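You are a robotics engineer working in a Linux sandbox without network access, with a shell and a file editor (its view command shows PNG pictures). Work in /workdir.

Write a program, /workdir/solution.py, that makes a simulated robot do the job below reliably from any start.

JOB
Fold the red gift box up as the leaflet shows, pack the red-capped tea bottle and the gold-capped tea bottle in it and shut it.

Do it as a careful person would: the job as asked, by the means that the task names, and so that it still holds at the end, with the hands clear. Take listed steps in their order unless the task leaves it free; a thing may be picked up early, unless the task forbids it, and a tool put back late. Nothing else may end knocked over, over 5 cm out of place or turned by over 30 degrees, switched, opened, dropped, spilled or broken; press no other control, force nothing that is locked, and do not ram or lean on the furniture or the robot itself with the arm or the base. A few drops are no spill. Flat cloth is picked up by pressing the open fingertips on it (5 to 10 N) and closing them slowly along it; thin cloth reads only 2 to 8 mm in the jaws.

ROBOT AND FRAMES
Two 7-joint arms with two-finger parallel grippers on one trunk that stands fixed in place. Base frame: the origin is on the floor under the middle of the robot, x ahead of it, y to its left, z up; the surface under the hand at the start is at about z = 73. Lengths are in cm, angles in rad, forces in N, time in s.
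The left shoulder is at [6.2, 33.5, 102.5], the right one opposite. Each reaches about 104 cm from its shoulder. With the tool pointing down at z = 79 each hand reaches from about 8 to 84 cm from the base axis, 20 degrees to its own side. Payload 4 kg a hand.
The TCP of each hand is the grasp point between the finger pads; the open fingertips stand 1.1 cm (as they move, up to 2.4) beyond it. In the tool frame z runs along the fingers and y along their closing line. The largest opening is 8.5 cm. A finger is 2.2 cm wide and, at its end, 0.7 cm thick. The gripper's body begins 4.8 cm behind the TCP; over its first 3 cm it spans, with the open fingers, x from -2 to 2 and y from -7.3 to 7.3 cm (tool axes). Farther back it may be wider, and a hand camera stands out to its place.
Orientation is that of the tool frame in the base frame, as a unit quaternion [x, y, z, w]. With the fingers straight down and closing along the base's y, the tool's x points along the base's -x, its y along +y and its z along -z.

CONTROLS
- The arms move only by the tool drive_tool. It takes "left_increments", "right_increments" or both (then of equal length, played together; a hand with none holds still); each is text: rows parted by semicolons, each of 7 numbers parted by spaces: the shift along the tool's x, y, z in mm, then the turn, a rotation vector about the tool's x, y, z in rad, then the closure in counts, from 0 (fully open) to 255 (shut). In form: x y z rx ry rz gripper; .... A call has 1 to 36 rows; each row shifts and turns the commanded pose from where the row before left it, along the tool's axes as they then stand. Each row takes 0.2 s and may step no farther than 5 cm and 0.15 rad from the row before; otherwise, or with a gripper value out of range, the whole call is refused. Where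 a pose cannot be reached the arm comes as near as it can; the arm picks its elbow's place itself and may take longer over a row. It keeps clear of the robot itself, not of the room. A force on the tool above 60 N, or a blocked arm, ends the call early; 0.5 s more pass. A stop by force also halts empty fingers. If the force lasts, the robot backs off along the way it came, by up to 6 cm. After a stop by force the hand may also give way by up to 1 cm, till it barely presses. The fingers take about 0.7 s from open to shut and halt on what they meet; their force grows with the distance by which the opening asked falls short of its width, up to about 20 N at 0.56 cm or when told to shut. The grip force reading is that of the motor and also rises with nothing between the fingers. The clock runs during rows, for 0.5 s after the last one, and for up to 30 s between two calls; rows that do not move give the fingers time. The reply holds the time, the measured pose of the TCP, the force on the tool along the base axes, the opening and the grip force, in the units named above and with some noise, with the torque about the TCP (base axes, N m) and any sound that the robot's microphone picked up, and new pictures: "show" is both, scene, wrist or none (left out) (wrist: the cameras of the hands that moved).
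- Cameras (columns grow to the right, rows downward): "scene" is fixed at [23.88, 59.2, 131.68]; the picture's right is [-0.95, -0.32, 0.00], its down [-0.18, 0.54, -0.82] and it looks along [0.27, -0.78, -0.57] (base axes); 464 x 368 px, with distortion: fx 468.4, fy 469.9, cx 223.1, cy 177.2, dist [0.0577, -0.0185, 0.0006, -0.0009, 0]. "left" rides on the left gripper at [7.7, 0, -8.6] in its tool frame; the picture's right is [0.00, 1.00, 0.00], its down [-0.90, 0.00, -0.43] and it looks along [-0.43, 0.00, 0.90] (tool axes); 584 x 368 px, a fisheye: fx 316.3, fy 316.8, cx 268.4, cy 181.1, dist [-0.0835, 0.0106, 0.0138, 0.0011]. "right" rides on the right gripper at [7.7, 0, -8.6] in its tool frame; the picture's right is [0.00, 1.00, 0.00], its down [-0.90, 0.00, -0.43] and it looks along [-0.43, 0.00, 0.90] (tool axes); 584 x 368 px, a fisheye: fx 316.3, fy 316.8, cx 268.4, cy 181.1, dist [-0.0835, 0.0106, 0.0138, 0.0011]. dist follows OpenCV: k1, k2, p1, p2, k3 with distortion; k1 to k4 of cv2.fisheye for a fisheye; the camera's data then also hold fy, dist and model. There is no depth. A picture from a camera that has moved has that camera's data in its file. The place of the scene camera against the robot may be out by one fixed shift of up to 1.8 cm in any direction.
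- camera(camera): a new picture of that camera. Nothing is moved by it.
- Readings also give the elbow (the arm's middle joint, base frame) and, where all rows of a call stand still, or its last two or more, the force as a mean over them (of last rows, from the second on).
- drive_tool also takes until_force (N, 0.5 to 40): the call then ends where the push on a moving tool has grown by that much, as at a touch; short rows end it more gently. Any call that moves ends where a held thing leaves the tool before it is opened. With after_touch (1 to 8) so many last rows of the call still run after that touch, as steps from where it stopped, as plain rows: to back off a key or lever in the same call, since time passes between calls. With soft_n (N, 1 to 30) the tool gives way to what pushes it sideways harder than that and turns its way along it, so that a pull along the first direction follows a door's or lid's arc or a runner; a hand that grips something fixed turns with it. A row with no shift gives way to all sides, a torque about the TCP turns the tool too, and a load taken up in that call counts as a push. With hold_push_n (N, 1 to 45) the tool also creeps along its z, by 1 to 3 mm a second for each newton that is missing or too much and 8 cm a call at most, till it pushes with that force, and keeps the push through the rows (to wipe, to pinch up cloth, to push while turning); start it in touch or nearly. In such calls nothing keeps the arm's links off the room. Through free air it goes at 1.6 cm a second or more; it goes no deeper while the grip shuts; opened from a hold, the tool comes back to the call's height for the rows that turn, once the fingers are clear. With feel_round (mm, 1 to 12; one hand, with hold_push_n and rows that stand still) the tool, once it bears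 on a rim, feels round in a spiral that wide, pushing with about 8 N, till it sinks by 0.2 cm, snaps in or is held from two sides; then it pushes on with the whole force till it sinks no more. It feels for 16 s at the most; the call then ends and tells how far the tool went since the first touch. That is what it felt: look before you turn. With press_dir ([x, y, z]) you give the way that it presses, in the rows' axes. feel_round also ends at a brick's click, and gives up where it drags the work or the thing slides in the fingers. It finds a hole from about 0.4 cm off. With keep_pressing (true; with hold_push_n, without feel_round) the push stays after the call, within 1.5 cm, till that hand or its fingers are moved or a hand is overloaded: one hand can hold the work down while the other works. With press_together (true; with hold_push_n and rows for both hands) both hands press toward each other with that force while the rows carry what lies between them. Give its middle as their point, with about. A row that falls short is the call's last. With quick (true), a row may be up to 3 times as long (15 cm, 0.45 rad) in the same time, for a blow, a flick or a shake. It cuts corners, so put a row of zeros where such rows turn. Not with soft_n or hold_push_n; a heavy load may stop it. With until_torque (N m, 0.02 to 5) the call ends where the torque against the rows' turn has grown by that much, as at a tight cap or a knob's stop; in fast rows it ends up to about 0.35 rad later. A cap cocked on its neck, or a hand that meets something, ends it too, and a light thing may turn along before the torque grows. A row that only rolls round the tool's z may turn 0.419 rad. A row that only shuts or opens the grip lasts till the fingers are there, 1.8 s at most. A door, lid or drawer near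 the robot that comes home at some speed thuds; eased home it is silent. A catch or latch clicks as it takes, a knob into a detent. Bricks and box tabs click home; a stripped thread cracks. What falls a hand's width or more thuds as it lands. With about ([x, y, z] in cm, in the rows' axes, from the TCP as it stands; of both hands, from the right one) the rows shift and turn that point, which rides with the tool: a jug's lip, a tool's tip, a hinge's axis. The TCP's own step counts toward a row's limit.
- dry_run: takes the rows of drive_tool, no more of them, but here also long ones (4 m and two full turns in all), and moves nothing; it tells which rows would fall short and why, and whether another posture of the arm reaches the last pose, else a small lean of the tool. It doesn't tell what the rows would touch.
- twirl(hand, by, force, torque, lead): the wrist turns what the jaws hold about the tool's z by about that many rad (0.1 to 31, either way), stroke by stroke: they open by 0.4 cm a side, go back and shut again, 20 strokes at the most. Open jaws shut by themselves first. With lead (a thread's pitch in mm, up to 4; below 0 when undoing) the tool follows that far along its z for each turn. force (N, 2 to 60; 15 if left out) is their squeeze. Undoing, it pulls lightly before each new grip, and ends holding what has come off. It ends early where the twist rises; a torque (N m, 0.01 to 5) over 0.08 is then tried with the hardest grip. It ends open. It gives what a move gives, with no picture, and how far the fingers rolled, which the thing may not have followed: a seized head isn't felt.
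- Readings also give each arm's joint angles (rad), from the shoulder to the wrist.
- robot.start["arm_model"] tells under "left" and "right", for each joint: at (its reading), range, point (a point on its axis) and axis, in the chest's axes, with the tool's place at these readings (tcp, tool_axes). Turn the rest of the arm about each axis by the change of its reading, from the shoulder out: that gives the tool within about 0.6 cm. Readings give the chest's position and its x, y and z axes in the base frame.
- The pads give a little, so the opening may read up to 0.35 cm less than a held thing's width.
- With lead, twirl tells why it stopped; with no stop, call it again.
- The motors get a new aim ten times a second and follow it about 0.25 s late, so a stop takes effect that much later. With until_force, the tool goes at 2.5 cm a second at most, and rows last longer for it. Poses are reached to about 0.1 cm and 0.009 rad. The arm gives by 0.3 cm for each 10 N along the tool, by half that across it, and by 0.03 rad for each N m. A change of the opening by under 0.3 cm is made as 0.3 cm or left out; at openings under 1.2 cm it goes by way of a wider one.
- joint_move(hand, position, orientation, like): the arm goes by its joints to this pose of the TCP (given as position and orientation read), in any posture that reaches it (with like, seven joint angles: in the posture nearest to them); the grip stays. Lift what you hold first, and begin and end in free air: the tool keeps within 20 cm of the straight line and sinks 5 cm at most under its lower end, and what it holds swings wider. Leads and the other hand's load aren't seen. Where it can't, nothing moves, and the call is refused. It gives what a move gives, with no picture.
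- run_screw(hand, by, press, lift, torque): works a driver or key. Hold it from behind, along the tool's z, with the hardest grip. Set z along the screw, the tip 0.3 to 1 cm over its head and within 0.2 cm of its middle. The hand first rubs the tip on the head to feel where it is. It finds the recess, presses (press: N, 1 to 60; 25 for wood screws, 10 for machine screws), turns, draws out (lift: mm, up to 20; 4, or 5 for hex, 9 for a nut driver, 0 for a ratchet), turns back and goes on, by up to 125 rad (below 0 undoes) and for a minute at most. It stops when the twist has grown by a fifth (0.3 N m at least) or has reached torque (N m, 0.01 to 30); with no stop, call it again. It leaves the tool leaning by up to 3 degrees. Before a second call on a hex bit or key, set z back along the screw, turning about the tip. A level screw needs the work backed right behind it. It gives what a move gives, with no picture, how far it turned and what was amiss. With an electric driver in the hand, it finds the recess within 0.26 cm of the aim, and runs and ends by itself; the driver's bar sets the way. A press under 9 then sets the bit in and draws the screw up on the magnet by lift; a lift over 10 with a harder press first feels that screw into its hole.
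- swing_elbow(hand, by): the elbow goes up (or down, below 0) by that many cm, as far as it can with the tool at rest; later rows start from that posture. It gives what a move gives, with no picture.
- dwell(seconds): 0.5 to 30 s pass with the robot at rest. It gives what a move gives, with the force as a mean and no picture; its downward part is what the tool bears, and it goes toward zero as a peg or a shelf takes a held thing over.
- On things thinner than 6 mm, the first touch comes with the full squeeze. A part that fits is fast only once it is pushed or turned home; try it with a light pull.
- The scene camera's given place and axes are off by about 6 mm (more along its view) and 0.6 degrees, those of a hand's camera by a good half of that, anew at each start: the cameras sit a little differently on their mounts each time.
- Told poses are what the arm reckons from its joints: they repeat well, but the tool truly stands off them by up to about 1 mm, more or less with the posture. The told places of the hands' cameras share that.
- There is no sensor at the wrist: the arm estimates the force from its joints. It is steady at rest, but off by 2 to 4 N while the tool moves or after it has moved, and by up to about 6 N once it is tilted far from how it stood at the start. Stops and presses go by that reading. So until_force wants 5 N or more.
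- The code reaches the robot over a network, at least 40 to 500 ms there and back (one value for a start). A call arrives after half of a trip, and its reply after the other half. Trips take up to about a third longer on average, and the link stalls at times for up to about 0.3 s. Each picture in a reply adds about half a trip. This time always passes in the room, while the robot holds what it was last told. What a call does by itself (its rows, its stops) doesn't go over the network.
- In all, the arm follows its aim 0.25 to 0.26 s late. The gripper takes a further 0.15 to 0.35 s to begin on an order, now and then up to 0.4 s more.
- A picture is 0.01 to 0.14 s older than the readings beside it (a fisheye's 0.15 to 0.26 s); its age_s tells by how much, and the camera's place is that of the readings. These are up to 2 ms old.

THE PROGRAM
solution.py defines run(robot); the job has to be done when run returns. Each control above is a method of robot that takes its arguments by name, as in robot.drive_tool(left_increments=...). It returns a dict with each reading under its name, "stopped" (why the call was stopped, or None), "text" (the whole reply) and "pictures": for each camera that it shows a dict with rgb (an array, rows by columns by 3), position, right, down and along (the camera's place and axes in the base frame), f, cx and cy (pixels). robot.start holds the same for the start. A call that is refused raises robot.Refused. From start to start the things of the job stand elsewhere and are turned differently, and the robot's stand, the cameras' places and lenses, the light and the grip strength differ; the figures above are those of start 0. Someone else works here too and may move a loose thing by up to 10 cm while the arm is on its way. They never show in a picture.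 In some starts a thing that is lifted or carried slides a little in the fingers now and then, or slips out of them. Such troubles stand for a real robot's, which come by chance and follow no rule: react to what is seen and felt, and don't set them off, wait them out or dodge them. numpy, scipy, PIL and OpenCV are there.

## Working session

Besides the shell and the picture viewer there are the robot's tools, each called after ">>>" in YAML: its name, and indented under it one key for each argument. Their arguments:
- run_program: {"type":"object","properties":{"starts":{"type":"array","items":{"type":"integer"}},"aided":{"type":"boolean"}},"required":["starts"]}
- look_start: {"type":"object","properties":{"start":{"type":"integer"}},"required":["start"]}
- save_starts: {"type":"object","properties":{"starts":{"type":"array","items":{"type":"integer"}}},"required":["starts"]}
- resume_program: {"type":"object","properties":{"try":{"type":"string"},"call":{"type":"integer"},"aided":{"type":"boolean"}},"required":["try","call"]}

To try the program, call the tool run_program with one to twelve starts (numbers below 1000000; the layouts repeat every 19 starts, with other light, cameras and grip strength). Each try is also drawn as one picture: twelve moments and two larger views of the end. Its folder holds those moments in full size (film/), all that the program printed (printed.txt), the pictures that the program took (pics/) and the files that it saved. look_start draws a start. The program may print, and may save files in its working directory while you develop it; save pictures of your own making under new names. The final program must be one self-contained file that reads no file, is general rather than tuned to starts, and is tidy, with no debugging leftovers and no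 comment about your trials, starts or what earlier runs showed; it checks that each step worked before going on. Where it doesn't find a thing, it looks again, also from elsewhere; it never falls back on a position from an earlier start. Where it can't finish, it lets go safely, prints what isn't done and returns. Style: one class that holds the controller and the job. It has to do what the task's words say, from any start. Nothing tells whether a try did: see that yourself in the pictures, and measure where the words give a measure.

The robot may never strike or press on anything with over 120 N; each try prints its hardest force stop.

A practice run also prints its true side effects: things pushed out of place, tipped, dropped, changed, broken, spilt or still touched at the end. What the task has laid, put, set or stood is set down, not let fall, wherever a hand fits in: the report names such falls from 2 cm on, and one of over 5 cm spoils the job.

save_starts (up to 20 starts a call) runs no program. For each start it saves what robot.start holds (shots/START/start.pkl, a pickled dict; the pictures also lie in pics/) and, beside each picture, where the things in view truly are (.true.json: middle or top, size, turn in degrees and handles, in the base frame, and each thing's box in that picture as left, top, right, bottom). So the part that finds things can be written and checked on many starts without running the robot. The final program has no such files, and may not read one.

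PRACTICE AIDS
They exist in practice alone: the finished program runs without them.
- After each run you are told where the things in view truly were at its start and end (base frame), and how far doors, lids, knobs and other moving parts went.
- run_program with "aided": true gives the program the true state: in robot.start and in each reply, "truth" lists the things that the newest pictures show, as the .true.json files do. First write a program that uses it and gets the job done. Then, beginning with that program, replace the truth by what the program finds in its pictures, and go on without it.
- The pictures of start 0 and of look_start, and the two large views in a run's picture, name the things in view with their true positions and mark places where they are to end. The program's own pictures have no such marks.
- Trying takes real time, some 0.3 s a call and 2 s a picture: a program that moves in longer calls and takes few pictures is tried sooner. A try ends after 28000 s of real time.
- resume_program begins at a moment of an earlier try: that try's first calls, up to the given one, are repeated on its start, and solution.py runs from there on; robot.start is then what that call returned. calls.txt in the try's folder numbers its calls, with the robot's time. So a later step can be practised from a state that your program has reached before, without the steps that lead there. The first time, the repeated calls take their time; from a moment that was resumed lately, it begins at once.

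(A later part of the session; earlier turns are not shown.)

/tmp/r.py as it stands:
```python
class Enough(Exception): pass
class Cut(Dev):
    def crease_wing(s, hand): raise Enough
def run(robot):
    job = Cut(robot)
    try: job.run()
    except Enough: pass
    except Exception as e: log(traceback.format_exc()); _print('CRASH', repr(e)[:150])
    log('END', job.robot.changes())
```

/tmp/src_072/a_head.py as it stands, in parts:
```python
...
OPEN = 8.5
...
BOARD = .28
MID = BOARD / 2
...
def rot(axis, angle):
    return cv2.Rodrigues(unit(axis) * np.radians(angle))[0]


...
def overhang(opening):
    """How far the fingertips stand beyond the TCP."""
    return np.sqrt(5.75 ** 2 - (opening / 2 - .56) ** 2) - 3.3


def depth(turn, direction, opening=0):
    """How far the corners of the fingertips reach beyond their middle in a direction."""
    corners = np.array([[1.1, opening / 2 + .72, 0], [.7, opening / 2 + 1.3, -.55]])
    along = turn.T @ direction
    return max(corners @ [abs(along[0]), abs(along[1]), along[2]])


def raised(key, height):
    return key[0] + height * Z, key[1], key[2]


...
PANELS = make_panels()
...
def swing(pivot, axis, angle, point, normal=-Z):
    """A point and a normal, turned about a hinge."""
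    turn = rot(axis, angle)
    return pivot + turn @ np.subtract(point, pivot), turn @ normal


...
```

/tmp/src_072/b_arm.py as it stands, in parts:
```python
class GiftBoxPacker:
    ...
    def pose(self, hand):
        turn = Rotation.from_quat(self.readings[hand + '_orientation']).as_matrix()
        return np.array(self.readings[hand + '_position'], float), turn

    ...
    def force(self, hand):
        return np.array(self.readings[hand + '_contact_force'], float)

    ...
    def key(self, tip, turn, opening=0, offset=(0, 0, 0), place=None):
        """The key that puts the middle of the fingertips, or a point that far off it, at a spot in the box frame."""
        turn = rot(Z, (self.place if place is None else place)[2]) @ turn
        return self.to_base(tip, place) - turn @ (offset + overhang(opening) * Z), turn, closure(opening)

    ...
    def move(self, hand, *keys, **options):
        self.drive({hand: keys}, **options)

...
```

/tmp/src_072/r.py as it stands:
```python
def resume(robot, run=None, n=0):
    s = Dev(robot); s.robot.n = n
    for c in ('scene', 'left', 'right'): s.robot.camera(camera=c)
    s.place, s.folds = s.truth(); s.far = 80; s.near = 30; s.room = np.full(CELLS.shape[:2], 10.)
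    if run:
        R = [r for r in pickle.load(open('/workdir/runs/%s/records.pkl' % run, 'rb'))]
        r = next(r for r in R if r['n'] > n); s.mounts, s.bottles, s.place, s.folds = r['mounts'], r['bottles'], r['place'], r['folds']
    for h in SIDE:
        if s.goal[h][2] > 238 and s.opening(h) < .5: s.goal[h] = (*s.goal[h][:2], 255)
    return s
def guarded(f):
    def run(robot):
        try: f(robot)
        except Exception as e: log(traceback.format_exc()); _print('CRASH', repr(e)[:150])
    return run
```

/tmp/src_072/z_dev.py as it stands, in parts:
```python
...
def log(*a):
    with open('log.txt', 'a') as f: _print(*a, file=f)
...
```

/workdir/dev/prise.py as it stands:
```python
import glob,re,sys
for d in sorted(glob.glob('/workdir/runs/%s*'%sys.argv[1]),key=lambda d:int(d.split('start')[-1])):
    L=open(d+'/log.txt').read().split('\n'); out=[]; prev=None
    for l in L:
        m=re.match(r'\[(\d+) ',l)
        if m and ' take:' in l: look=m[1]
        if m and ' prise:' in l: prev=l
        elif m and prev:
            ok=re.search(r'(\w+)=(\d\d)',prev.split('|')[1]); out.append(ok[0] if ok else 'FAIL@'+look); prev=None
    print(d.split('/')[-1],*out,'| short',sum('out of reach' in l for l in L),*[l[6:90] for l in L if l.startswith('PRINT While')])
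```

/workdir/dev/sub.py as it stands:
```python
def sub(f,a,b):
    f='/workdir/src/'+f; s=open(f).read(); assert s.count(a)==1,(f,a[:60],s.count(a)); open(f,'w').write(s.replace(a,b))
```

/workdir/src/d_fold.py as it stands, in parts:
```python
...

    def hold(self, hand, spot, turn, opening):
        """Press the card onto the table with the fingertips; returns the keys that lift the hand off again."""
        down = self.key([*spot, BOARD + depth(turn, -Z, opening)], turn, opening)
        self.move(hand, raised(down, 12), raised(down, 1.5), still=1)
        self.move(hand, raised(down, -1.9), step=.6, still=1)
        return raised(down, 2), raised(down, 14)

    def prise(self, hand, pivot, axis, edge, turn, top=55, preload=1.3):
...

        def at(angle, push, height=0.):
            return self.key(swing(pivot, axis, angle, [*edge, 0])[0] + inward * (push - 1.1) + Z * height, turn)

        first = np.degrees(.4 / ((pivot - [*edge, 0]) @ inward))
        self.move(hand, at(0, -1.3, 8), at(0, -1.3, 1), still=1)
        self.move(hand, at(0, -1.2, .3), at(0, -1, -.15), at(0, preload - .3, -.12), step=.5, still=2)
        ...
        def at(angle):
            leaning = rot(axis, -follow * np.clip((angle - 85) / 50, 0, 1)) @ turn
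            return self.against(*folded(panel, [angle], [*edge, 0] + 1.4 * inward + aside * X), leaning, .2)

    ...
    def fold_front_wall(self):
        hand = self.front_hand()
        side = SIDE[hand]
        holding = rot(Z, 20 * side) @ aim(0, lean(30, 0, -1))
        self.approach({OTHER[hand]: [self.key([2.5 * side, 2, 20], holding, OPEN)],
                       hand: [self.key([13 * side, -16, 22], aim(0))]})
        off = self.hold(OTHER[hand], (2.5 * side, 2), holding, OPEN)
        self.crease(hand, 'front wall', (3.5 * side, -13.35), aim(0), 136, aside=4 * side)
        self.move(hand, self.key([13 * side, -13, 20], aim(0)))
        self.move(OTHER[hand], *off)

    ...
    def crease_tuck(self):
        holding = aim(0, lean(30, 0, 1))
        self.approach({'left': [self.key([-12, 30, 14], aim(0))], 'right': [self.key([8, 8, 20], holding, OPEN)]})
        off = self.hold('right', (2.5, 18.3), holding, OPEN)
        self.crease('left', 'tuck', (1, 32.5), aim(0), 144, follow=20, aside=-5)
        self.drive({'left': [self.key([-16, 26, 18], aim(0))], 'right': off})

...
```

```bash
cd /workdir; python3 dev/prise.py 073; for s in 104 7; do grep -E 'hold:|prise:|crease:' runs/073_start$s/log.txt | cut -c1-130 | head -34; echo; done
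```

```text
073_start7 fwall=58 tuck=65 | short 0
073_start104 fwall=58 tuck=65 | short 0
073_start553 fwall=59 tuck=66 | short 0
073_start713 fwall=61 tuck=65 | short 0
[57 128s] hold:634 L(2.5 2.0 2.3) F(0 -1 -1) | 
[58 130s] hold:635 L(2.6 2.1 0.7) F(-6 -7 31) | 
[59 132s] prise:646 R(3.5 -15.8 1.0) F(1 1 -2) | 
[60 135s] prise:647 R(3.6 -14.1 -0.1) F(3 -9 2) | @45.7,1.1,-84
[61 136s] prise:648 R(3.6 -14.0 0.3) F(2 -6 -2) | fwall=3
[62 138s] prise:649 R(3.5 -15.5 0.4) F(0 2 -1) | fwall=1
[63 140s] prise:650 R(3.5 -13.9 -0.1) F(2 -9 2) | @45.9,1.0,-84
[64 141s] prise:652 R(3.5 -13.9 0.3) F(1 -8 -2) | fwall=3
[65 142s] prise:652 R(3.5 -13.7 1.2) F(1 -7 -3) | fwall=11
[66 144s] prise:652 R(3.5 -13.5 2.2) F(1 -8 -3) | fwall=20
[67 145s] prise:652 R(3.5 -13.0 3.2) F(1 -9 -2) | fwall=29
[68 147s] prise:652 R(3.5 -12.5 4.1) F(0 -7 0) | fwall=38
[69 148s] prise:652 R(3.5 -11.7 4.9) F(1 -6 1) | fwall=48
[70 150s] prise:652 R(3.5 -10.8 5.6) F(1 -6 1) | fwall=58
[71 154s] crease:664 R(7.4 -3.7 4.4) F(1 -4 -1) | fwall=130
[72 161s] crease:665 | 
[73 164s] crease:667 R(7.5 -12.4 14.2) F(-0 2 -2) | fwall=76
[92 200s] hold:634 R(2.4 18.3 2.3) F(2 1 -1) | 
[93 202s] hold:635 R(2.4 18.3 0.7) F(5 -6 29) | 
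[94 205s] prise:646 L(1.0 34.9 1.0) F(-1 -0 -1) | 
[95 208s] prise:647 L(0.9 33.6 0.4) F(3 15 -1) | tuck=5
[96 209s] prise:648 L(0.9 33.5 0.9) F(2 14 -1) | tuck=9
[97 211s] prise:649 L(1.0 34.6 0.5) F(-0 -1 0) | tuck=0
[98 213s] prise:650 L(0.7 33.5 0.4) F(1 17 1) | @37.8,5.8,-89 tuck=6
[99 214s] prise:652 L(0.7 33.4 0.9) F(-0 16 -0) | tuck=10
[100 216s] prise:652 L(0.7 33.2 1.8) F(-0 14 -1) | tuck=19
[101 217s] prise:652 L(0.8 32.8 2.7) F(-2 13 2) | tuck=28
[102 219s] prise:652 L(0.8 32.3 3.6) F(-1 11 3) | tuck=38
[103 220s] prise:652 L(0.8 31.7 4.2) F(-1 9 4) | tuck=46
[104 221s] prise:652 L(0.8 31.0 4.9) F(-1 7 3) | tuck=55
[105 223s] prise:652 L(0.8 30.1 5.3) F(-1 6 2) | tuck=65
[106 227s] crease:664 L(-4.0 22.9 3.2) F(-0 2 2) | tuck=142
[107 234s] crease:665 | 
[108 237s] crease:667 L(-4.0 31.4 14.1) F(1 -1 -0) | tuck=83

[57 129s] hold:634 L(2.5 2.0 2.3) F(1 2 1) | 
[58 131s] hold:635 L(2.5 2.0 0.7) F(-4 -7 36) | 
[59 134s] prise:646 R(3.5 -15.7 1.0) F(-3 -1 -0) | 
[60 136s] prise:647 R(3.5 -14.1 -0.0) F(0 -14 4) | @46.2,6.7,-88
[61 138s] prise:648 R(3.5 -14.1 0.2) F(-1 -10 -1) | fwall=2
[62 139s] prise:649 R(3.5 -15.4 0.4) F(-1 -1 -1) | 
[63 142s] prise:650 R(3.4 -14.1 -0.0) F(-0 -15 6) | 
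[64 143s] prise:652 R(3.5 -13.9 0.2) F(-3 -9 -0) | @46.4,6.7,-88
[65 144s] prise:652 R(3.5 -13.8 1.2) F(-3 -10 -4) | fwall=11
[66 146s] prise:652 R(3.5 -13.5 2.1) F(-2 -11 -2) | fwall=20
[67 147s] prise:652 R(3.5 -13.1 3.2) F(-2 -12 1) | fwall=29
[68 148s] prise:652 R(3.5 -12.4 4.1) F(-2 -10 1) | fwall=39
[69 150s] prise:652 R(3.5 -11.7 4.9) F(-2 -9 3) | fwall=48
[70 151s] prise:652 R(3.4 -10.8 5.5) F(-2 -6 1) | fwall=58
[71 156s] crease:664 R(7.5 -3.5 4.3) F(-2 -4 2) | fwall=132
[72 163s] crease:665 | 
[73 165s] crease:667 R(7.5 -12.3 14.1) F(-0 -0 -1) | fwall=77
[92 204s] hold:634 R(2.5 18.3 2.3) F(-0 1 1) | 
[93 206s] hold:635 R(2.4 18.4 0.8) F(6 -6 30) | 
[94 209s] prise:646 L(1.0 34.8 1.0) F(0 -0 0) | 
[95 212s] prise:647 L(0.8 33.5 0.5) F(-1 17 0) | tuck=5
[96 213s] prise:648 L(0.8 33.5 0.9) F(2 15 0) | tuck=9
[97 215s] prise:649 L(0.9 34.5 0.5) F(1 -0 -0) | tuck=1
[98 217s] prise:650 L(0.7 33.4 0.5) F(-1 20 0) | @37.9,5.8,-89 tuck=6
[99 218s] prise:652 L(0.6 33.3 0.9) F(1 18 1) | tuck=10
[100 220s] prise:652 L(0.7 33.1 1.7) F(-2 16 0) | tuck=18
[101 221s] prise:652 L(0.7 32.8 2.7) F(-1 12 3) | tuck=28
[102 223s] prise:652 L(0.7 32.2 3.5) F(-2 12 2) | tuck=37
[103 224s] prise:652 L(0.7 31.6 4.2) F(-1 10 3) | tuck=46
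[104 226s] prise:652 L(0.8 30.8 4.8) F(-2 7 3) | tuck=56
[105 227s] prise:652 L(0.8 30.0 5.3) F(-1 6 2) | tuck=65
[106 232s] crease:664 L(-4.0 22.8 3.2) F(1 3 3) | tuck=142
[107 238s] crease:665 | 
[108 241s] crease:667 L(-4.1 31.5 14.0) F(-1 -0 1) | tuck=84
```

```bash
cd /workdir; python3 - <<'E'
import sys; sys.path.insert(0,'dev')
from sub import sub
sub('d_fold.py','''    def hold(self, hand, spot, turn, opening):
        """Press the card onto the table with the fingertips; returns the keys that lift the hand off again."""
        down = self.key([*spot, BOARD + depth(turn, -Z, opening)], turn, opening)
        self.move(hand, raised(down, 12), raised(down, 1.5), still=1)
        self.move(hand, raised(down, -1.9), step=.6, still=1)
''','''    def hold(self, hand, spot, turn, opening, pull=0):
        """Press the card onto the table, pulling along v against a push; returns the keys that lift the hand off."""
        tip = np.array([*spot, BOARD + depth(turn, -Z, opening)])
        down, pulling = self.key(tip, turn, opening), self.key(tip + pull * Y, turn, opening)
        self.move(hand, raised(down, 12), raised(down, 1.5), still=1)
        self.move(hand, raised(down, -1), raised(pulling, -1.8), step=.6, still=1)
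''')
sub('d_fold.py','(2.5 * side, 2), holding, OPEN)','(2.5 * side, 2), holding, OPEN, pull=-.7)')
E
dev/mk.sh src/z_dev.py /tmp/r.py
```

```text
1319 solution.py
```

>>> run_program:
  starts: [104,7,1,14,4,191]
  aided: true

```text
start 104: the program ran to its end; ended at 296 s after 135 calls; force stops 0; side effects: none; picture: runs/074_start104/film.png
truly, at the start (base frame, cm): red gift box middle [42.7, 0.8, 73.1], turned -85.0 degrees; red-capped tea bottle middle [49.4, 37.6, 80.3], turned -170.0 degrees; red gift box inside top [43.1, 0.8, 73.3], turned -85.0 degrees; gold-capped tea bottle middle [70.6, -25.3, 80.3], turned -93.0 degrees; red bottle cap middle [49.4, 37.6, 87.2], turned -170.0 degrees; yellow lane tag middle [50.5, -72.7, 75.7], turned -90.0 degrees; tag rack middle [50.5, -81.5, 73.9], turned -90.0 degrees; red gift box left inner wall middle [40.8, 21.0, 73.1], turned to 0.0 degrees (shut 90.0, open 0.0); red gift box left wall top middle [41.2, 17.4, 73.1], turned to 0.0 degrees (shut 90.0, open 0.0); red gift box left back ear middle [51.4, 14.0, 73.1], turned to 0.0 degrees (shut 90.0, open 0.0); red gift box left outer wall middle [41.5, 13.7, 73.1], turned to 0.0 degrees (shut 90.0, open 0.0); red gift box left lid wing middle [61.7, 13.7, 73.1], turned to 0.0 degrees (shut 90.0, open 0.0); red gift box left front ear middle [31.7, 12.1, 73.1], turned to -0.0 degrees (shut 90.0, open 0.0); red gift box back wall middle [52.8, 1.8, 73.1], turned to -0.0 degrees (shut 90.0, open 0.0); red gift box lid middle [62.6, 2.7, 73.1], turned to -0.0 degrees (shut 90.0, open 0.0); red gift box front wall middle [32.8, -0.2, 73.1], turned to 0.0 degrees (shut 90.0, open 0.0)
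truly, at the end (base frame, cm): red gift box middle [37.6, 5.6, 73.2], turned -88.0 degrees; red-capped tea bottle middle [62.8, 45.2, 80.3], turned -170.0 degrees; red gift box inside top [38.0, 5.7, 73.3], turned -88.0 degrees; gold-capped tea bottle middle [63.1, -44.3, 80.3], turned -95.0 degrees; red gift box left front ear middle [29.7, 17.6, 76.3], turned to 0.0 degrees (shut 90.0, open 0.0); red gift box left inner wall middle [36.7, 25.9, 73.2], turned to -0.0 degrees (shut 90.0, open 0.0); red gift box left wall top middle [36.9, 22.3, 73.2], turned to -0.0 degrees (shut 90.0, open 0.0); red gift box left outer wall middle [37.0, 18.6, 73.2], turned to 0.0 degrees (shut 90.0, open 0.0); red gift box left back ear middle [47.0, 18.4, 73.2], turned to 0.0 degrees (shut 90.0, open 0.0); red gift box right back ear middle [48.1, -6.2, 73.2], turned to 0.1 degrees (shut 90.0, open 0.0); red bottle cap middle [62.8, 45.2, 87.2], turned -170.0 degrees; red gift box right inner wall middle [38.5, -14.7, 73.2], turned to -0.0 degrees (shut 90.0, open 0.0); red gift box right wall top middle [38.3, -11.0, 73.2], turned to -0.0 degrees (shut 90.0, open 0.0); red gift box right outer wall middle [38.2, -7.4, 73.2], turned to 0.0 degrees (shut 90.0, open 0.0); red gift box right front ear middle [30.7, -7.0, 76.3], turned to 0.0 degrees (shut 90.0, open 0.0); red gift box right lid wing middle [58.1, -4.5, 73.2], turned to 0.1 degrees (shut 90.0, open 0.0)
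truly, parts that move: red gift box left inner wall turns from 90 (shut) to 0 (open) degrees: 0 at the start, 0 to 0 on the way, -0 at the end; red gift box left wall top turns from 90 (shut) to 0 (open) degrees: 0 at the start, 0 to 0 on the way, -0 at the end; red gift box left back ear turns from 90 (shut) to 0 (open) degrees: 0 at the start, 0 to 0 on the way, 0 at the end; red gift box left outer wall turns from 90 (shut) to 0 (open) degrees: 0 at the start, 0 to 0 on the way, 0 at the end; red gift box left lid wing turns from 90 (shut) to 0 (open) degrees: 0 at the start, 0 to 0.1 on the way, 0.1 at the end; red gift box left front ear turns from 90 (shut) to 0 (open) degrees: -0 at the start, -0 to -0 on the way, 0 at the end; red gift box back wall turns from 90 (shut) to 0 (open) degrees: -0 at the start, -0 to -0 on the way, -0 at the end; red gift box lid turns from 90 (shut) to 0 (open) degrees: -0 at the start, -0 to -0 on the way, 0 at the end

start 7: the program ran to its end; ended at 261 s after 112 calls; force stops 0; side effects: none; picture: runs/074_start7/film.png
truly, at the start (base frame, cm): red gift box middle [44.2, 6.6, 73.1], turned -89.0 degrees; red-capped tea bottle middle [60.7, 25.6, 80.3], turned 123.0 degrees; red gift box inside top [44.6, 6.7, 73.3], turned -89.0 degrees; gold-capped tea bottle middle [71.3, -30.5, 80.3], turned 16.0 degrees; red bottle cap middle [60.7, 25.6, 87.2], turned 123.0 degrees; gold bottle cap middle [71.3, -30.5, 87.2], turned 16.0 degrees; red gift box right inner wall middle [44.7, -13.7, 73.1], turned to 0.0 degrees (shut 90.0, open 0.0); red gift box right wall top middle [44.7, -10.0, 73.1], turned to 0.0 degrees (shut 90.0, open 0.0); red gift box right back ear middle [54.5, -5.4,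 73.1], turned to 0.0 degrees (shut 90.0, open 0.0); red gift box right outer wall middle [44.6, -6.3, 73.1], turned to 0.0 degrees (shut 90.0, open 0.0); red gift box right lid wing middle [64.6, -3.9, 73.1], turned to 0.0 degrees (shut 90.0, open 0.0); red gift box left inner wall middle [43.8, 27.0, 73.1], turned to 0.0 degrees (shut 90.0, open 0.0); red gift box left wall top middle [43.8, 23.3, 73.1], turned to 0.0 degrees (shut 90.0, open 0.0); red gift box right front ear middle [34.6, -5.9, 73.1], turned to -0.0 degrees (shut 90.0, open 0.0); red gift box left outer wall middle [43.9, 19.6, 73.1], turned to 0.0 degrees (shut 90.0, open 0.0); red gift box left back ear middle [53.9, 19.2, 73.1], turned to 0.0 degrees (shut 90.0, open 0.0)
truly, at the end (base frame, cm): red gift box middle [37.8, 5.7, 73.2], turned -89.0 degrees; red-capped tea bottle middle [62.9, 45.0, 80.3], turned 123.0 degrees; red gift box inside top [38.2, 5.7, 73.3], turned -89.0 degrees; gold-capped tea bottle middle [62.8, -39.5, 80.3], turned 16.0 degrees; red gift box left front ear middle [30.2, 17.9, 76.3], turned to -0.0 degrees (shut 90.0, open 0.0); red gift box left inner wall middle [37.4, 26.0, 73.2], turned to -0.0 degrees (shut 90.0, open 0.0); red gift box left wall top middle [37.5, 22.4, 73.2], turned to 0.0 degrees (shut 90.0, open 0.0); red gift box left outer wall middle [37.5, 18.7, 73.2], turned to 0.0 degrees (shut 90.0, open 0.0); red gift box left back ear middle [47.5, 18.2, 73.2], turned to 0.0 degrees (shut 90.0, open 0.0); red gift box right back ear middle [48.0, -6.4, 73.2], turned to 0.1 degrees (shut 90.0, open 0.0); red bottle cap middle [62.9, 45.0, 87.2], turned 123.0 degrees; red gift box right inner wall middle [38.2, -14.6, 73.2], turned to 0.0 degrees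 (shut 90.0, open 0.0); red gift box right wall top middle [38.1, -11.0, 73.2], turned to 0.0 degrees (shut 90.0, open 0.0); gold bottle cap middle [62.8, -39.5, 87.2], turned 16.0 degrees; red gift box right outer wall middle [38.0, -7.3, 73.2], turned to 0.0 degrees (shut 90.0, open 0.0); red gift box right lid wing middle [58.1, -4.9, 73.2], turned to 0.1 degrees (shut 90.0, open 0.0)
truly, parts that move: red gift box right inner wall turns from 90 (shut) to 0 (open) degrees: 0 at the start, 0 to 0 on the way, 0 at the end; red gift box right wall top turns from 90 (shut) to 0 (open) degrees: 0 at the start, 0 to 0 on the way, 0 at the end; red gift box right back ear turns from 90 (shut) to 0 (open) degrees: 0 at the start, 0 to 0.1 on the way, 0.1 at the end; red gift box right outer wall turns from 90 (shut) to 0 (open) degrees: 0 at the start, 0 to 0 on the way, 0 at the end; red gift box right lid wing turns from 90 (shut) to 0 (open) degrees: 0 at the start, 0 to 0.1 on the way, 0.1 at the end; red gift box left inner wall turns from 90 (shut) to 0 (open) degrees: 0 at the start, 0 to 0 on the way, -0 at the end; red gift box left wall top turns from 90 (shut) to 0 (open) degrees: 0 at the start, 0 to 0 on the way, 0 at the end; red gift box right front ear turns from 90 (shut) to 0 (open) degrees: -0 at the start, -0 to -0 on the way, -0 at the end

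start 1: the program ran to its end; ended at 265 s after 105 calls; force stops 0; side effects: none; picture: runs/074_start1/film.png
truly, at the start (base frame, cm): red gift box middle [48.9, 3.2, 73.1], turned -178.0 degrees; red-capped tea bottle middle [57.6, 35.8, 80.3], turned 145.0 degrees; red gift box inside top [48.9, 2.8, 73.3], turned -178.0 degrees; gold-capped tea bottle middle [52.3, -40.4, 80.3], turned 162.0 degrees; red bottle cap middle [57.6, 35.8, 87.2], turned 145.0 degrees; gold bottle cap middle [52.3, -40.4, 87.2], turned 162.0 degrees; red gift box tuck flap middle [49.9, -26.3, 73.1], turned to -0.0 degrees (shut 90.0, open 0.0); red gift box lid middle [49.6, -16.7, 73.1], turned to 0.0 degrees (shut 90.0, open 0.0); red gift box right lid wing middle [38.6, -17.2, 73.1], turned to 0.0 degrees (shut 90.0, open 0.0); red gift box front wall middle [48.6, 13.2, 73.1], turned to 0.0 degrees (shut 90.0, open 0.0); red gift box left lid wing middle [60.6, -16.5, 73.1], turned to 0.0 degrees (shut 90.0, open 0.0); red gift box back wall middle [49.2, -6.9, 73.1], turned to -0.0 degrees (shut 90.0, open 0.0); red gift box right front ear middle [36.3, 12.7, 73.1], turned to -0.0 degrees (shut 90.0, open 0.0); red gift box left front ear middle [60.9, 13.5, 73.1], turned to -0.0 degrees (shut 90.0, open 0.0); red gift box right back ear middle [36.9, -7.1, 73.1], turned to 0.0 degrees (shut 90.0, open 0.0); red gift box left back ear middle [61.5, -6.3, 73.1], turned to 0.0 degrees (shut 90.0, open 0.0)
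truly, at the end (base frame, cm): red gift box middle [34.5, 5.9, 73.2], turned -90.0 degrees; red-capped tea bottle middle [63.1, 45.0, 80.3], turned 145.0 degrees; red gift box inside top [34.9, 5.9, 73.3], turned -90.0 degrees; gold-capped tea bottle middle [63.1, -44.4, 80.3], turned 162.0 degrees; red gift box left front ear middle [27.0, 18.2, 76.3], turned to -1.0 degrees (shut 90.0, open 0.0); red gift box left inner wall middle [34.3, 26.3, 73.2], turned to -0.0 degrees (shut 90.0, open 0.0); red gift box left wall top middle [34.3, 22.6, 73.2], turned to 0.0 degrees (shut 90.0, open 0.0); red gift box left outer wall middle [34.3, 18.9, 73.2], turned to 0.2 degrees (shut 90.0, open 0.0); red gift box left back ear middle [44.3, 18.3, 73.2], turned to 0.2 degrees (shut 90.0, open 0.0); red gift box right back ear middle [44.5, -6.3, 73.2], turned to 0.1 degrees (shut 90.0, open 0.0); red gift box right inner wall middle [34.6, -14.4, 73.2], turned to -0.0 degrees (shut 90.0, open 0.0); red gift box right wall top middle [34.6, -10.7, 73.2], turned to -0.0 degrees (shut 90.0, open 0.0); red gift box right outer wall middle [34.6, -7.1, 73.2], turned to 0.1 degrees (shut 90.0, open 0.0); red gift box right lid wing middle [54.6, -4.9, 73.2], turned to 0.2 degrees (shut 90.0, open 0.0); red gift box right front ear middle [27.2, -6.4, 76.3], turned to -1.0 degrees (shut 90.0, open 0.0); red gift box front wall middle [27.2, 5.9, 76.4], turned to 80.0 degrees (shut 90.0, open 0.0)
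truly, parts that move: red gift box tuck flap turns from 90 (shut) to 0 (open) degrees: -0 at the start, -0 to 144.4 on the way, 84.9 at the end; red gift box lid turns from 90 (shut) to 0 (open) degrees: 0 at the start, 0 to 0.1 on the way, 0 at the end; red gift box right lid wing turns from 90 (shut) to 0 (open) degrees: 0 at the start, 0 to 0.2 on the way, 0.2 at the end; red gift box front wall turns from 90 (shut) to 0 (open) degrees: 0 at the start, 0 to 136.9 on the way, 80 at the end; red gift box left lid wing turns from 90 (shut) to 0 (open) degrees: 0 at the start, 0 to 0.2 on the way, 0.2 at the end; red gift box back wall turns from 90 (shut) to 0 (open) degrees: -0 at the start, -0 to 0.2 on the way, -0 at the end; red gift box right front ear turns from 90 (shut) to 0 (open) degrees: -0 at the start, -4.4 to -0 on the way, -1 at the end; red gift box left front ear turns from 90 (shut) to 0 (open) degrees: -0 at the start, -4.4 to -0 on the way, -1 at the end

start 14: the program ran to its end; ended at 258 s after 106 calls; force stops 0; side effects: none; picture: runs/074_start14/film.png
truly, at the start (base frame, cm): red gift box middle [49.0, 5.0, 73.1], turned 148.0 degrees; red-capped tea bottle middle [53.8, 32.3, 80.3], turned -15.0 degrees; red gift box inside top [48.8, 4.6, 73.3], turned 148.0 degrees; gold-capped tea bottle middle [36.7, -30.5, 80.3], turned -108.0 degrees; red bottle cap middle [53.8, 32.3, 87.2], turned -15.0 degrees; red gift box right front ear middle [44.0, 20.0, 73.1], turned to -0.0 degrees (shut 90.0, open 0.0); red gift box front wall middle [54.4, 13.4, 73.1], turned to 0.0 degrees (shut 90.0, open 0.0); gold bottle cap middle [36.7, -30.5, 87.2], turned -108.0 degrees; red gift box right outer wall middle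 [38.1, 12.0, 73.1], turned to 0.0 degrees (shut 90.0, open 0.0); red gift box right wall top middle [35.0, 13.9, 73.1], turned to 0.0 degrees (shut 90.0, open 0.0); red gift box right inner wall middle [31.9, 15.9, 73.1], turned to 0.0 degrees (shut 90.0, open 0.0); red gift box left front ear middle [64.8, 6.8, 73.1], turned to -0.0 degrees (shut 90.0, open 0.0); red gift box lid middle [38.3, -11.9, 73.1], turned to 0.0 degrees (shut 90.0, open 0.0); red gift box left lid wing middle [47.6, -17.9, 73.1], turned to 0.0 degrees (shut 90.0, open 0.0); red gift box back wall middle [43.6, -3.5, 73.1], turned to -0.0 degrees (shut 90.0, open 0.0); red gift box left back ear middle [54.1, -10.0, 73.1], turned to 0.0 degrees (shut 90.0, open 0.0)
truly, at the end (base frame, cm): red gift box middle [34.8, 5.9, 73.2], turned -89.0 degrees; red-capped tea bottle middle [62.9, 45.0, 80.3], turned -17.0 degrees; red gift box inside top [35.2, 5.9, 73.3], turned -89.0 degrees; gold-capped tea bottle middle [63.0, -44.7, 80.3], turned -107.0 degrees; red gift box left front ear middle [27.4, 18.1, 76.3], turned to -0.9 degrees (shut 90.0, open 0.0); red gift box left inner wall middle [34.5, 26.2, 73.2], turned to 0.0 degrees (shut 90.0, open 0.0); red gift box left wall top middle [34.6, 22.6, 73.2], turned to 0.0 degrees (shut 90.0, open 0.0); red gift box left outer wall middle [34.6, 18.9, 73.2], turned to 0.5 degrees (shut 90.0, open 0.0); red gift box left back ear middle [44.6, 18.3, 73.2], turned to 0.5 degrees (shut 90.0, open 0.0); red gift box right back ear middle [44.9, -6.3, 73.2], turned to 0.0 degrees (shut 90.0, open 0.0); red gift box right inner wall middle [35.1, -14.4, 73.2], turned to -0.0 degrees (shut 90.0, open 0.0); red gift box right wall top middle [35.1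, -10.8, 73.2], turned to -0.0 degrees (shut 90.0, open 0.0); red gift box right outer wall middle [35.0, -7.1, 73.2], turned to 0.0 degrees (shut 90.0, open 0.0); red gift box right lid wing middle [55.1, -4.8, 73.2], turned to 0.2 degrees (shut 90.0, open 0.0); red gift box right front ear middle [27.7, -6.6, 76.3], turned to -0.9 degrees (shut 90.0, open 0.0); red gift box front wall middle [27.6, 5.8, 76.4], turned to 80.3 degrees (shut 90.0, open 0.0)
truly, parts that move: red gift box right front ear turns from 90 (shut) to 0 (open) degrees: -0 at the start, -5.3 to -0 on the way, -0.9 at the end; red gift box front wall turns from 90 (shut) to 0 (open) degrees: 0 at the start, 0 to 137.5 on the way, 80.3 at the end; red gift box right outer wall turns from 90 (shut) to 0 (open) degrees: 0 at the start, 0 to 0.1 on the way, 0 at the end; red gift box right wall top turns from 90 (shut) to 0 (open) degrees: 0 at the start, 0 to 0 on the way, -0 at the end; red gift box right inner wall turns from 90 (shut) to 0 (open) degrees: 0 at the start, 0 to 0 on the way, -0 at the end; red gift box left front ear turns from 90 (shut) to 0 (open) degrees: -0 at the start, -5.3 to -0 on the way, -0.9 at the end; red gift box lid turns from 90 (shut) to 0 (open) degrees: 0 at the start, 0 to 0 on the way, 0 at the end; red gift box left lid wing turns from 90 (shut) to 0 (open) degrees: 0 at the start, 0 to 0.4 on the way, 0.4 at the end

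start 4: the program ran to its end; ended at 232 s after 104 calls; force stops 0; side effects: none; picture: runs/074_start4/film.png
truly, at the start (base frame, cm): red gift box middle [49.6, -1.2, 73.1], turned -45.0 degrees; red-capped tea bottle middle [39.3, 37.4, 80.3], turned 105.0 degrees; red gift box inside top [49.8, -0.9, 73.3], turned -45.0 degrees; gold-capped tea bottle middle [48.9, -31.0, 80.3], turned -44.0 degrees; gold bottle cap middle [48.9, -31.0, 87.2], turned -44.0 degrees; red bottle cap middle [39.3, 37.4, 87.2], turned 105.0 degrees; red gift box left lid wing middle [56.0, 20.8, 73.1], turned to 0.0 degrees (shut 90.0, open 0.0); red gift box left back ear middle [47.9, 14.5, 73.1], turned to 0.0 degrees (shut 90.0, open 0.0); red gift box right front ear middle [51.2, -16.9, 73.1], turned to -0.0 degrees (shut 90.0, open 0.0); red gift box lid middle [63.7, 12.9, 73.1], turned to 0.0 degrees (shut 90.0, open 0.0); red gift box back wall middle [56.7, 5.9, 73.1], turned to -0.0 degrees (shut 90.0, open 0.0); red gift box left outer wall middle [40.4, 8.0, 73.1], turned to 0.0 degrees (shut 90.0, open 0.0); red gift box left wall top middle [37.8, 10.6, 73.1], turned to 0.0 degrees (shut 90.0, open 0.0); red gift box left inner wall middle [35.2, 13.2, 73.1], turned to 0.0 degrees (shut 90.0, open 0.0); red gift box tuck flap middle [70.5, 19.6, 73.1], turned to -0.0 degrees (shut 90.0, open 0.0); red gift box right wall top middle [61.3, -13.0, 73.1], turned to 0.0 degrees (shut 90.0, open 0.0)
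truly, at the end (base frame, cm): red gift box middle [37.9, 5.9, 73.2], turned -89.0 degrees; red-capped tea bottle middle [62.9, 44.9, 80.3], turned 105.0 degrees; red gift box inside top [38.3, 5.9, 73.3], turned -89.0 degrees; gold-capped tea bottle middle [63.0, -44.1, 80.3], turned -44.0 degrees; red gift box left front ear middle [30.3, 18.1, 76.3], turned to -1.1 degrees (shut 90.0, open 0.0); red gift box left inner wall middle [37.5, 26.2, 73.2], turned to -0.0 degrees (shut 90.0, open 0.0); red gift box left wall top middle [37.6, 22.6, 73.2], turned to -0.0 degrees (shut 90.0, open 0.0); red gift box left outer wall middle [37.6, 18.9, 73.2], turned to 0.0 degrees (shut 90.0, open 0.0); red gift box left back ear middle [47.6, 18.4, 73.2], turned to 0.1 degrees (shut 90.0, open 0.0); red gift box right back ear middle [48.0, -6.3, 73.2], turned to 0.2 degrees (shut 90.0, open 0.0); red bottle cap middle [62.9, 44.9, 87.2], turned 105.0 degrees; red gift box right inner wall middle [38.2, -14.4, 73.2], turned to -0.0 degrees (shut 90.0, open 0.0); red gift box right wall top middle [38.1, -10.8, 73.2], turned to -0.0 degrees (shut 90.0, open 0.0); red gift box right outer wall middle [38.1, -7.1, 73.2], turned to 0.1 degrees (shut 90.0, open 0.0); red gift box right lid wing middle [58.1, -4.8, 73.2], turned to 0.2 degrees (shut 90.0, open 0.0); red gift box right front ear middle [30.7, -6.5, 76.3], turned to -1.1 degrees (shut 90.0, open 0.0)
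truly, parts that move: red gift box left lid wing turns from 90 (shut) to 0 (open) degrees: 0 at the start, 0 to 0.1 on the way, 0.1 at the end; red gift box left back ear turns from 90 (shut) to 0 (open) degrees: 0 at the start, 0 to 0.1 on the way, 0.1 at the end; red gift box right front ear turns from 90 (shut) to 0 (open) degrees: -0 at the start, -1.1 to -0 on the way, -1.1 at the end; red gift box lid turns from 90 (shut) to 0 (open) degrees: 0 at the start, 0 to 0.1 on the way, 0 at the end; red gift box back wall turns from 90 (shut) to 0 (open) degrees: -0 at the start, -0 to 0.1 on the way, -0 at the end; red gift box left outer wall turns from 90 (shut) to 0 (open) degrees: 0 at the start, 0 to 0 on the way, 0 at the end; red gift box left wall top turns from 90 (shut) to 0 (open) degrees: 0 at the start, 0 to 0 on the way, -0 at the end; red gift box left inner wall turns from 90 (shut) to 0 (open) degrees: 0 at the start, 0 to 0 on the way, -0 at the end

start 191: the program ran to its end; ended at 260 s after 105 calls; force stops 0; side effects: none; picture: runs/074_start191/film.png
truly, at the start (base frame, cm): red gift box middle [48.9, 3.2, 73.1], turned -178.0 degrees; red-capped tea bottle middle [57.6, 35.8, 80.3], turned 145.0 degrees; red gift box inside top [48.9, 2.8, 73.3], turned -178.0 degrees; gold-capped tea bottle middle [52.3, -40.4, 80.3], turned 162.0 degrees; gold bottle cap middle [52.3, -40.4, 87.2], turned 162.0 degrees; red gift box lid middle [49.6, -16.7, 73.1], turned to 0.0 degrees (shut 90.0, open 0.0); red gift box tuck flap middle [49.9, -26.2, 73.1], turned to -0.0 degrees (shut 90.0, open 0.0); red gift box left lid wing middle [60.6, -16.5, 73.1], turned to 0.0 degrees (shut 90.0, open 0.0); red gift box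 back wall middle [49.2, -6.8, 73.1], turned to -0.0 degrees (shut 90.0, open 0.0); red gift box right lid wing middle [38.6, -17.2, 73.1], turned to 0.0 degrees (shut 90.0, open 0.0); red bottle cap middle [57.6, 35.8, 87.2], turned 145.0 degrees; red gift box left back ear middle [61.5, -6.3, 73.1], turned to 0.0 degrees (shut 90.0, open 0.0); red gift box right back ear middle [36.9, -7.1, 73.1], turned to 0.0 degrees (shut 90.0, open 0.0); red gift box front wall middle [48.6, 13.2, 73.1], turned to 0.0 degrees (shut 90.0, open 0.0); red gift box right front ear middle [36.3, 12.7, 73.1], turned to -0.0 degrees (shut 90.0, open 0.0); red gift box left outer wall middle [61.9, 3.7, 73.1], turned to 0.0 degrees (shut 90.0, open 0.0)
truly, at the end (base frame, cm): red gift box middle [34.9, 6.0, 73.2], turned -89.0 degrees; red-capped tea bottle middle [63.2, 45.0, 80.3], turned 148.0 degrees; red gift box inside top [35.3, 6.0, 73.3], turned -89.0 degrees; gold-capped tea bottle middle [62.9, -43.9, 80.3], turned 161.0 degrees; red gift box left front ear middle [27.3, 18.2, 76.3], turned to -1.0 degrees (shut 90.0, open 0.0); red gift box left inner wall middle [34.5, 26.3, 73.2], turned to -0.0 degrees (shut 90.0, open 0.0); red gift box left wall top middle [34.6, 22.7, 73.2], turned to -0.0 degrees (shut 90.0, open 0.0); red gift box left outer wall middle [34.7, 19.0, 73.2], turned to 0.2 degrees (shut 90.0, open 0.0); red gift box left back ear middle [44.6, 18.5, 73.2], turned to 0.2 degrees (shut 90.0, open 0.0); red gift box right back ear middle [45.1, -6.1, 73.2], turned to 0.0 degrees (shut 90.0, open 0.0); red gift box right inner wall middle [35.4, -14.3, 73.2], turned to -0.0 degrees (shut 90.0, open 0.0); red gift box right wall top middle [35.3, -10.7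, 73.2], turned to 0.0 degrees (shut 90.0, open 0.0); red gift box right outer wall middle [35.2, -7.0, 73.2], turned to 0.0 degrees (shut 90.0, open 0.0); red gift box right front ear middle [27.9, -6.5, 76.3], turned to -1.0 degrees (shut 90.0, open 0.0); red gift box right lid wing middle [55.2, -4.6, 73.2], turned to 0.1 degrees (shut 90.0, open 0.0); red gift box front wall middle [27.6, 5.8, 76.4], turned to 79.7 degrees (shut 90.0, open 0.0)
truly, parts that move: red gift box lid turns from 90 (shut) to 0 (open) degrees: 0 at the start, 0 to 0 on the way, 0 at the end; red gift box tuck flap turns from 90 (shut) to 0 (open) degrees: -0 at the start, -0 to 143.5 on the way, 84.1 at the end; red gift box left lid wing turns from 90 (shut) to 0 (open) degrees: 0 at the start, 0 to 0.2 on the way, 0.2 at the end; red gift box back wall turns from 90 (shut) to 0 (open) degrees: -0 at the start, -0 to -0 on the way, -0 at the end; red gift box right lid wing turns from 90 (shut) to 0 (open) degrees: 0 at the start, 0 to 0.1 on the way, 0.1 at the end; red gift box left back ear turns from 90 (shut) to 0 (open) degrees: 0 at the start, 0 to 0.2 on the way, 0.2 at the end; red gift box right back ear turns from 90 (shut) to 0 (open) degrees: 0 at the start, 0 to 0 on the way, 0 at the end; red gift box front wall turns from 90 (shut) to 0 (open) degrees: 0 at the start, 0 to 136.5 on the way, 79.7 at the end
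```

```bash
cd /workdir; python3 dev/prise.py 074; for s in 104 ; do grep -E 'hold:|prise:|crease:' runs/074_start$s/log.txt | cut -c1-130 | head -34; echo; done; for s in 7 1 14 4 191; do grep -E 'hold:|prise:|crease:' runs/074_start$s/log.txt | cut -c1-130 | sed -n '2p;7p;9p'; echo; done
```

```text
074_start1 fwall=66 tuck=67 | short 0
074_start4 fwall=62 tuck=67 | short 0
074_start7 fwall=61 tuck=65 | short 0
074_start14 fwall=68 tuck=66 | short 0
074_start104 fwall=60 FAIL@89 tuck=66 | short 0
074_start191 fwall=66 tuck=67 | short 0
[57 127s] hold:635 L(2.5 2.0 2.2) F(1 -0 -1) | 
[58 129s] hold:636 L(2.5 2.0 0.7) F(-4 2 26) | 
[59 131s] prise:647 R(3.5 -15.8 1.0) F(0 -0 -1) | 
[60 134s] prise:648 R(3.5 -14.3 -0.1) F(1 -13 4) | 
[61 135s] prise:649 R(3.6 -14.3 0.2) F(0 -11 -1) | @45.6,1.0,-84 fwall=2
[62 137s] prise:650 R(3.5 -15.4 0.4) F(0 2 -1) | 
[63 139s] prise:651 R(3.5 -14.2 -0.0) F(1 -15 4) | fwall=1
[64 140s] prise:653 R(3.5 -14.1 0.2) F(1 -12 -1) | fwall=3
[65 142s] prise:653 R(3.5 -14.0 1.2) F(1 -13 -2) | fwall=11
[66 143s] prise:653 R(3.5 -13.7 2.3) F(1 -13 -2) | fwall=21
[67 144s] prise:653 R(3.5 -13.2 3.2) F(3 -11 1) | fwall=30
[68 146s] prise:653 R(3.5 -12.6 4.2) F(2 -10 3) | fwall=40
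[69 147s] prise:653 R(3.5 -11.7 5.0) F(3 -7 3) | fwall=51
[70 149s] prise:653 R(3.5 -10.8 5.6) F(1 -4 1) | fwall=60
[71 153s] crease:665 R(7.4 -3.6 4.4) F(1 -2 0) | fwall=133
[72 160s] crease:666 | 
[73 162s] crease:668 R(7.4 -12.4 14.1) F(1 1 -2) | fwall=78
[91 199s] hold:635 R(2.5 18.2 2.3) F(-1 2 -0) | 
[92 201s] hold:636 R(2.4 18.3 0.7) F(6 -5 26) | 
[93 203s] prise:647 L(1.0 34.8 1.0) F(0 -1 -1) | 
[94 206s] prise:648 L(0.9 33.5 0.4) F(2 15 -1) | @38.0,6.0,-89 tuck=4
[95 208s] prise:649 L(0.9 33.4 0.9) F(2 13 -1) | tuck=9
[96 209s] prise:650 L(1.0 34.5 0.4) F(0 -1 -0) | tuck=0
[97 211s] prise:651 L(0.8 33.4 0.5) F(1 17 -0) | @37.8,5.8,-88 tuck=5
[98 212s] prise:653 L(0.7 33.3 0.9) F(-1 14 -0) | tuck=9
[99 214s] prise:653 L(1.1 32.0 1.2) F(1 -0 -1) | tuck=1
[100 215s] prise:653 L(1.0 31.9 2.3) F(1 -0 -1) | 
[101 217s] prise:653 L(1.0 31.5 3.1) F(-1 0 -0) | 
[102 219s] prise:653 L(0.9 31.1 3.7) F(0 0 1) | 
[103 220s] prise:653 L(1.0 30.5 4.5) F(-0 -1 -0) | 
[104 222s] prise:653 L(1.0 29.8 5.1) F(-0 1 1) | 
[105 226s] crease:665 L(-4.0 22.8 3.1) F(2 1 1) | 
[106 233s] crease:666 | 
[107 236s] crease:668 L(-4.1 31.5 14.0) F(1 2 -1) | 

[58 143s] hold:636 L(2.5 2.0 0.7) F(-1 3 30) | 
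[63 154s] prise:651 R(3.4 -14.4 0.0) F(1 -18 6) | 
[65 156s] prise:653 R(3.5 -14.1 1.2) F(-1 -14 0) | fwall=12

[50 125s] hold:636 R(-2.7 1.8 0.7) F(6 12 31) | @49.1,3.5,-178
[55 136s] prise:651 L(-3.4 -14.7 0.0) F(1 -23 6) | 
[57 139s] prise:653 L(-3.4 -14.6 1.3) F(1 -19 -1) | fwall=12

[50 124s] hold:636 R(-2.6 1.4 0.7) F(3 12 31) | @49.5,5.3,148
[55 134s] prise:651 L(-3.5 -15.0 0.1) F(0 -21 1) | 
[57 137s] prise:653 L(-3.5 -14.8 1.6) F(2 -19 1) | fwall=15

[50 114s] hold:636 L(2.5 2.0 0.8) F(-8 4 29) | 
[55 125s] prise:651 R(3.5 -14.5 -0.0) F(-1 -18 8) | 
[57 128s] prise:653 R(3.6 -14.1 1.0) F(2 -14 -3) | fwall=10

[50 122s] hold:636 R(-2.7 1.7 0.7) F(6 13 32) | @49.1,3.5,-178
[55 133s] prise:651 L(-3.5 -14.8 -0.0) F(0 -21 4) | 
[57 135s] prise:653 L(-3.5 -14.6 1.2) F(-0 -20 -1) | fwall=12
```

```bash
cd /workdir; python3 - <<'E'
import sys; sys.path.insert(0,'dev')
from sub import sub
sub('d_fold.py','''        def at(angle, push, height=0.):
            return self.key(swing(pivot, axis, angle, [*edge, 0])[0] + inward * (push - 1.1) + Z * height, turn)
''','''        def at(angle, push, height=0.):
            scoop = rot(axis, -min(1.5 * angle, 12))
            corner = swing(pivot, axis, angle, [*edge, 0])[0] + inward * push + Z * height
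            return self.key(corner - 1.1 * scoop @ inward, scoop @ turn)
''')
E
cat > /tmp/m.py <<'E'
class Meas(Dev):
    active = None
    def prise(s, hand, pivot, axis, edge, turn, **kw):
        name = min(PANELS, key=lambda n: np.linalg.norm(PANELS[n][1] - pivot) + np.linalg.norm(PANELS[n][2] - axis) + 9 * (n == 'bottom'))
        if abs(abs(pivot[0]) - 16.6) < .01: name = hand + ' inner wall'
        s.active = (name, pivot, axis, edge); s.notes = []
        super().prise(hand, pivot, axis, edge, turn, **kw); s.active = None
        log('M', name, *s.notes[1:])
    def move(s, hand, *keys, **kw):
        super().move(hand, *keys, **kw)
        if s.active:
            name, pivot, axis, edge = s.active; inward = np.cross(axis, Z); B = rot(Z, s.place[2]); p, R = s.pose(hand)
            tip = p + R[:, 2] * overhang(0); x = R[:, 0] * np.sign(R[:, 0] @ B @ inward); z = (tip + 1.1 * x)[2] - 73
            a = s.robot.true.get(name, {}).get('now', 0); h = MID + abs((pivot - [*edge, 0]) @ inward) * np.sin(np.radians(a))
            s.notes.append('%.0fd/%.2f/%.0fN' % (a, h - z, -(B.T @ s.force(hand)) @ inward))
E
cat /tmp/m.py > /tmp/r.py; cat >> /tmp/r.py <<'E'
@guarded
def run(robot):
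    s = resume(robot, '074_start104', 89); s.__class__ = Meas
    s.crease_tuck()
E
dev/mk.sh src/z_dev.py src/r.py /tmp/r.py
```

```text
1346 solution.py
```

>>> resume_program:
  try: "074_start104"
  call: 89
  aided: true

```text
start 104: the program ran to its end; ended at 210 s after 11 calls; force stops 0; side effects: gift box lid is still touched; gift box flap is still touched; picture: runs/075_start104/film.png
truly, at the start (base frame, cm): red gift box middle [42.7, 0.8, 73.1], turned -85.0 degrees; red-capped tea bottle middle [49.4, 37.6, 80.3], turned -170.0 degrees; red gift box inside top [43.1, 0.8, 73.3], turned -85.0 degrees; gold-capped tea bottle middle [70.6, -25.3, 80.3], turned -93.0 degrees; red bottle cap middle [49.4, 37.6, 87.2], turned -170.0 degrees; yellow lane tag middle [50.5, -72.7, 75.7], turned -90.0 degrees; tag rack middle [50.5, -81.5, 73.9], turned -90.0 degrees; red gift box left inner wall middle [40.8, 21.0, 73.1], turned to 0.0 degrees (shut 90.0, open 0.0); red gift box left wall top middle [41.2, 17.4, 73.1], turned to 0.0 degrees (shut 90.0, open 0.0); red gift box left back ear middle [51.4, 14.0, 73.1], turned to 0.0 degrees (shut 90.0, open 0.0); red gift box left outer wall middle [41.5, 13.7, 73.1], turned to 0.0 degrees (shut 90.0, open 0.0); red gift box left lid wing middle [61.7, 13.7, 73.1], turned to 0.0 degrees (shut 90.0, open 0.0); red gift box left front ear middle [31.7, 12.1, 73.1], turned to -0.0 degrees (shut 90.0, open 0.0); red gift box back wall middle [52.8, 1.8, 73.1], turned to -0.0 degrees (shut 90.0, open 0.0); red gift box lid middle [62.6, 2.7, 73.1], turned to -0.0 degrees (shut 90.0, open 0.0); red gift box front wall middle [32.8, -0.2, 73.1], turned to 0.0 degrees (shut 90.0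, open 0.0)
truly, at the end (base frame, cm): red gift box middle [37.9, 5.9, 73.2], turned -89.0 degrees; red-capped tea bottle middle [62.8, 45.2, 80.3], turned -170.0 degrees; red gift box inside top [38.3, 5.9, 73.3], turned -89.0 degrees; gold-capped tea bottle middle [63.1, -44.3, 80.3], turned -95.0 degrees; red gift box lid middle [57.8, 6.3, 73.1], turned to 0.0 degrees (shut 90.0, open 0.0); red gift box tuck flap middle [67.3, 6.5, 73.5], turned to 5.8 degrees (shut 90.0, open 0.0); red gift box back wall middle [48.0, 6.1, 73.1], turned to -0.0 degrees (shut 90.0, open 0.0); red gift box right lid wing middle [58.2, -4.7, 73.2], turned to 0.1 degrees (shut 90.0, open 0.0); red gift box right back ear middle [48.1, -6.2, 73.2], turned to 0.0 degrees (shut 90.0, open 0.0); red gift box left lid wing middle [57.7, 17.3, 73.2], turned to 0.0 degrees (shut 90.0, open 0.0); red gift box left back ear middle [47.6, 18.4, 73.2], turned to 0.0 degrees (shut 90.0, open 0.0); gift box leaflet middle [89.1, 0.0, 86.3], turned -90.0 degrees; red gift box right outer wall middle [38.2, -7.1, 73.2], turned to 0.0 degrees (shut 90.0, open 0.0); red gift box right wall top middle [38.2, -10.8, 73.2], turned to -0.0 degrees (shut 90.0, open 0.0); red gift box left outer wall middle [37.6, 18.9, 73.2], turned to 0.0 degrees (shut 90.0, open 0.0); red gift box front wall middle [30.5, 5.8, 76.4], turned to 77.5 degrees (shut 90.0, open 0.0)
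truly, parts that move: red gift box left inner wall turns from 90 (shut) to 0 (open) degrees: 0 at the start, 0 to 0 on the way, -0 at the end; red gift box left wall top turns from 90 (shut) to 0 (open) degrees: 0 at the start, 0 to 0 on the way, 0 at the end; red gift box left back ear turns from 90 (shut) to 0 (open) degrees: 0 at the start, 0 to 0 on the way, 0 at the end; red gift box left outer wall turns from 90 (shut) to 0 (open) degrees: 0 at the start, 0 to 0 on the way, 0 at the end; red gift box left lid wing turns from 90 (shut) to 0 (open) degrees: 0 at the start, 0 to 0 on the way, 0 at the end; red gift box left front ear turns from 90 (shut) to 0 (open) degrees: -0 at the start, -0 to -0 on the way, 0 at the end; red gift box back wall turns from 90 (shut) to 0 (open) degrees: -0 at the start, -0 to -0 on the way, -0 at the end; red gift box lid turns from 90 (shut) to 0 (open) degrees: -0 at the start, -0 to -0 on the way, 0 at the end
CRASH RuntimeError('a pose was out of reach')
```

```bash
cd /workdir; cut -c1-260 runs/075_start104/log.txt | grep -v '^  File\|^    ' | tail -14
```

```text
   ! taken
[93 197s] approach:596 L(-12.1 30.0 13.9) F(0 1 0) R(7.9 8.0 20.0) F(1 1 1) | 
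[94 199s] hold:635 R(2.4 18.3 2.3) F(1 1 -1) | 
[95 202s] hold:636 R(2.3 18.4 0.7) F(5 -5 26) | 
[96 204s] prise:649 L(0.9 34.8 0.9) F(0 -1 -1) | 
[97 207s] prise:650 L(0.6 33.5 0.3) F(1 15 -1) | @37.9,5.9,-89 tuck=4
[98 208s] prise:651 L(0.6 33.4 0.7) F(-0 16 1) | tuck=9
[99 209s] prise:652 L(0.6 33.5 0.5) F(-1 9 1) | tuck=6
   ! left hand out of reach, approached as far as the arm can: row 1 (row 1: joint 4 at its end (1 is at the shoulder); short by 0.6 cm and 0.0 rad)
[100 210s] prise:652 L(0.6 33.5 0.4) F(-1 9 0) | 
   ! left hand out of reach, approached as far as the arm can: row 1 (row 1: joint 4 at its end (1 is at the shoulder); short by 1.2 cm and 0.017 rad)
Traceback (most recent call last):
RuntimeError: a pose was out of reach
```

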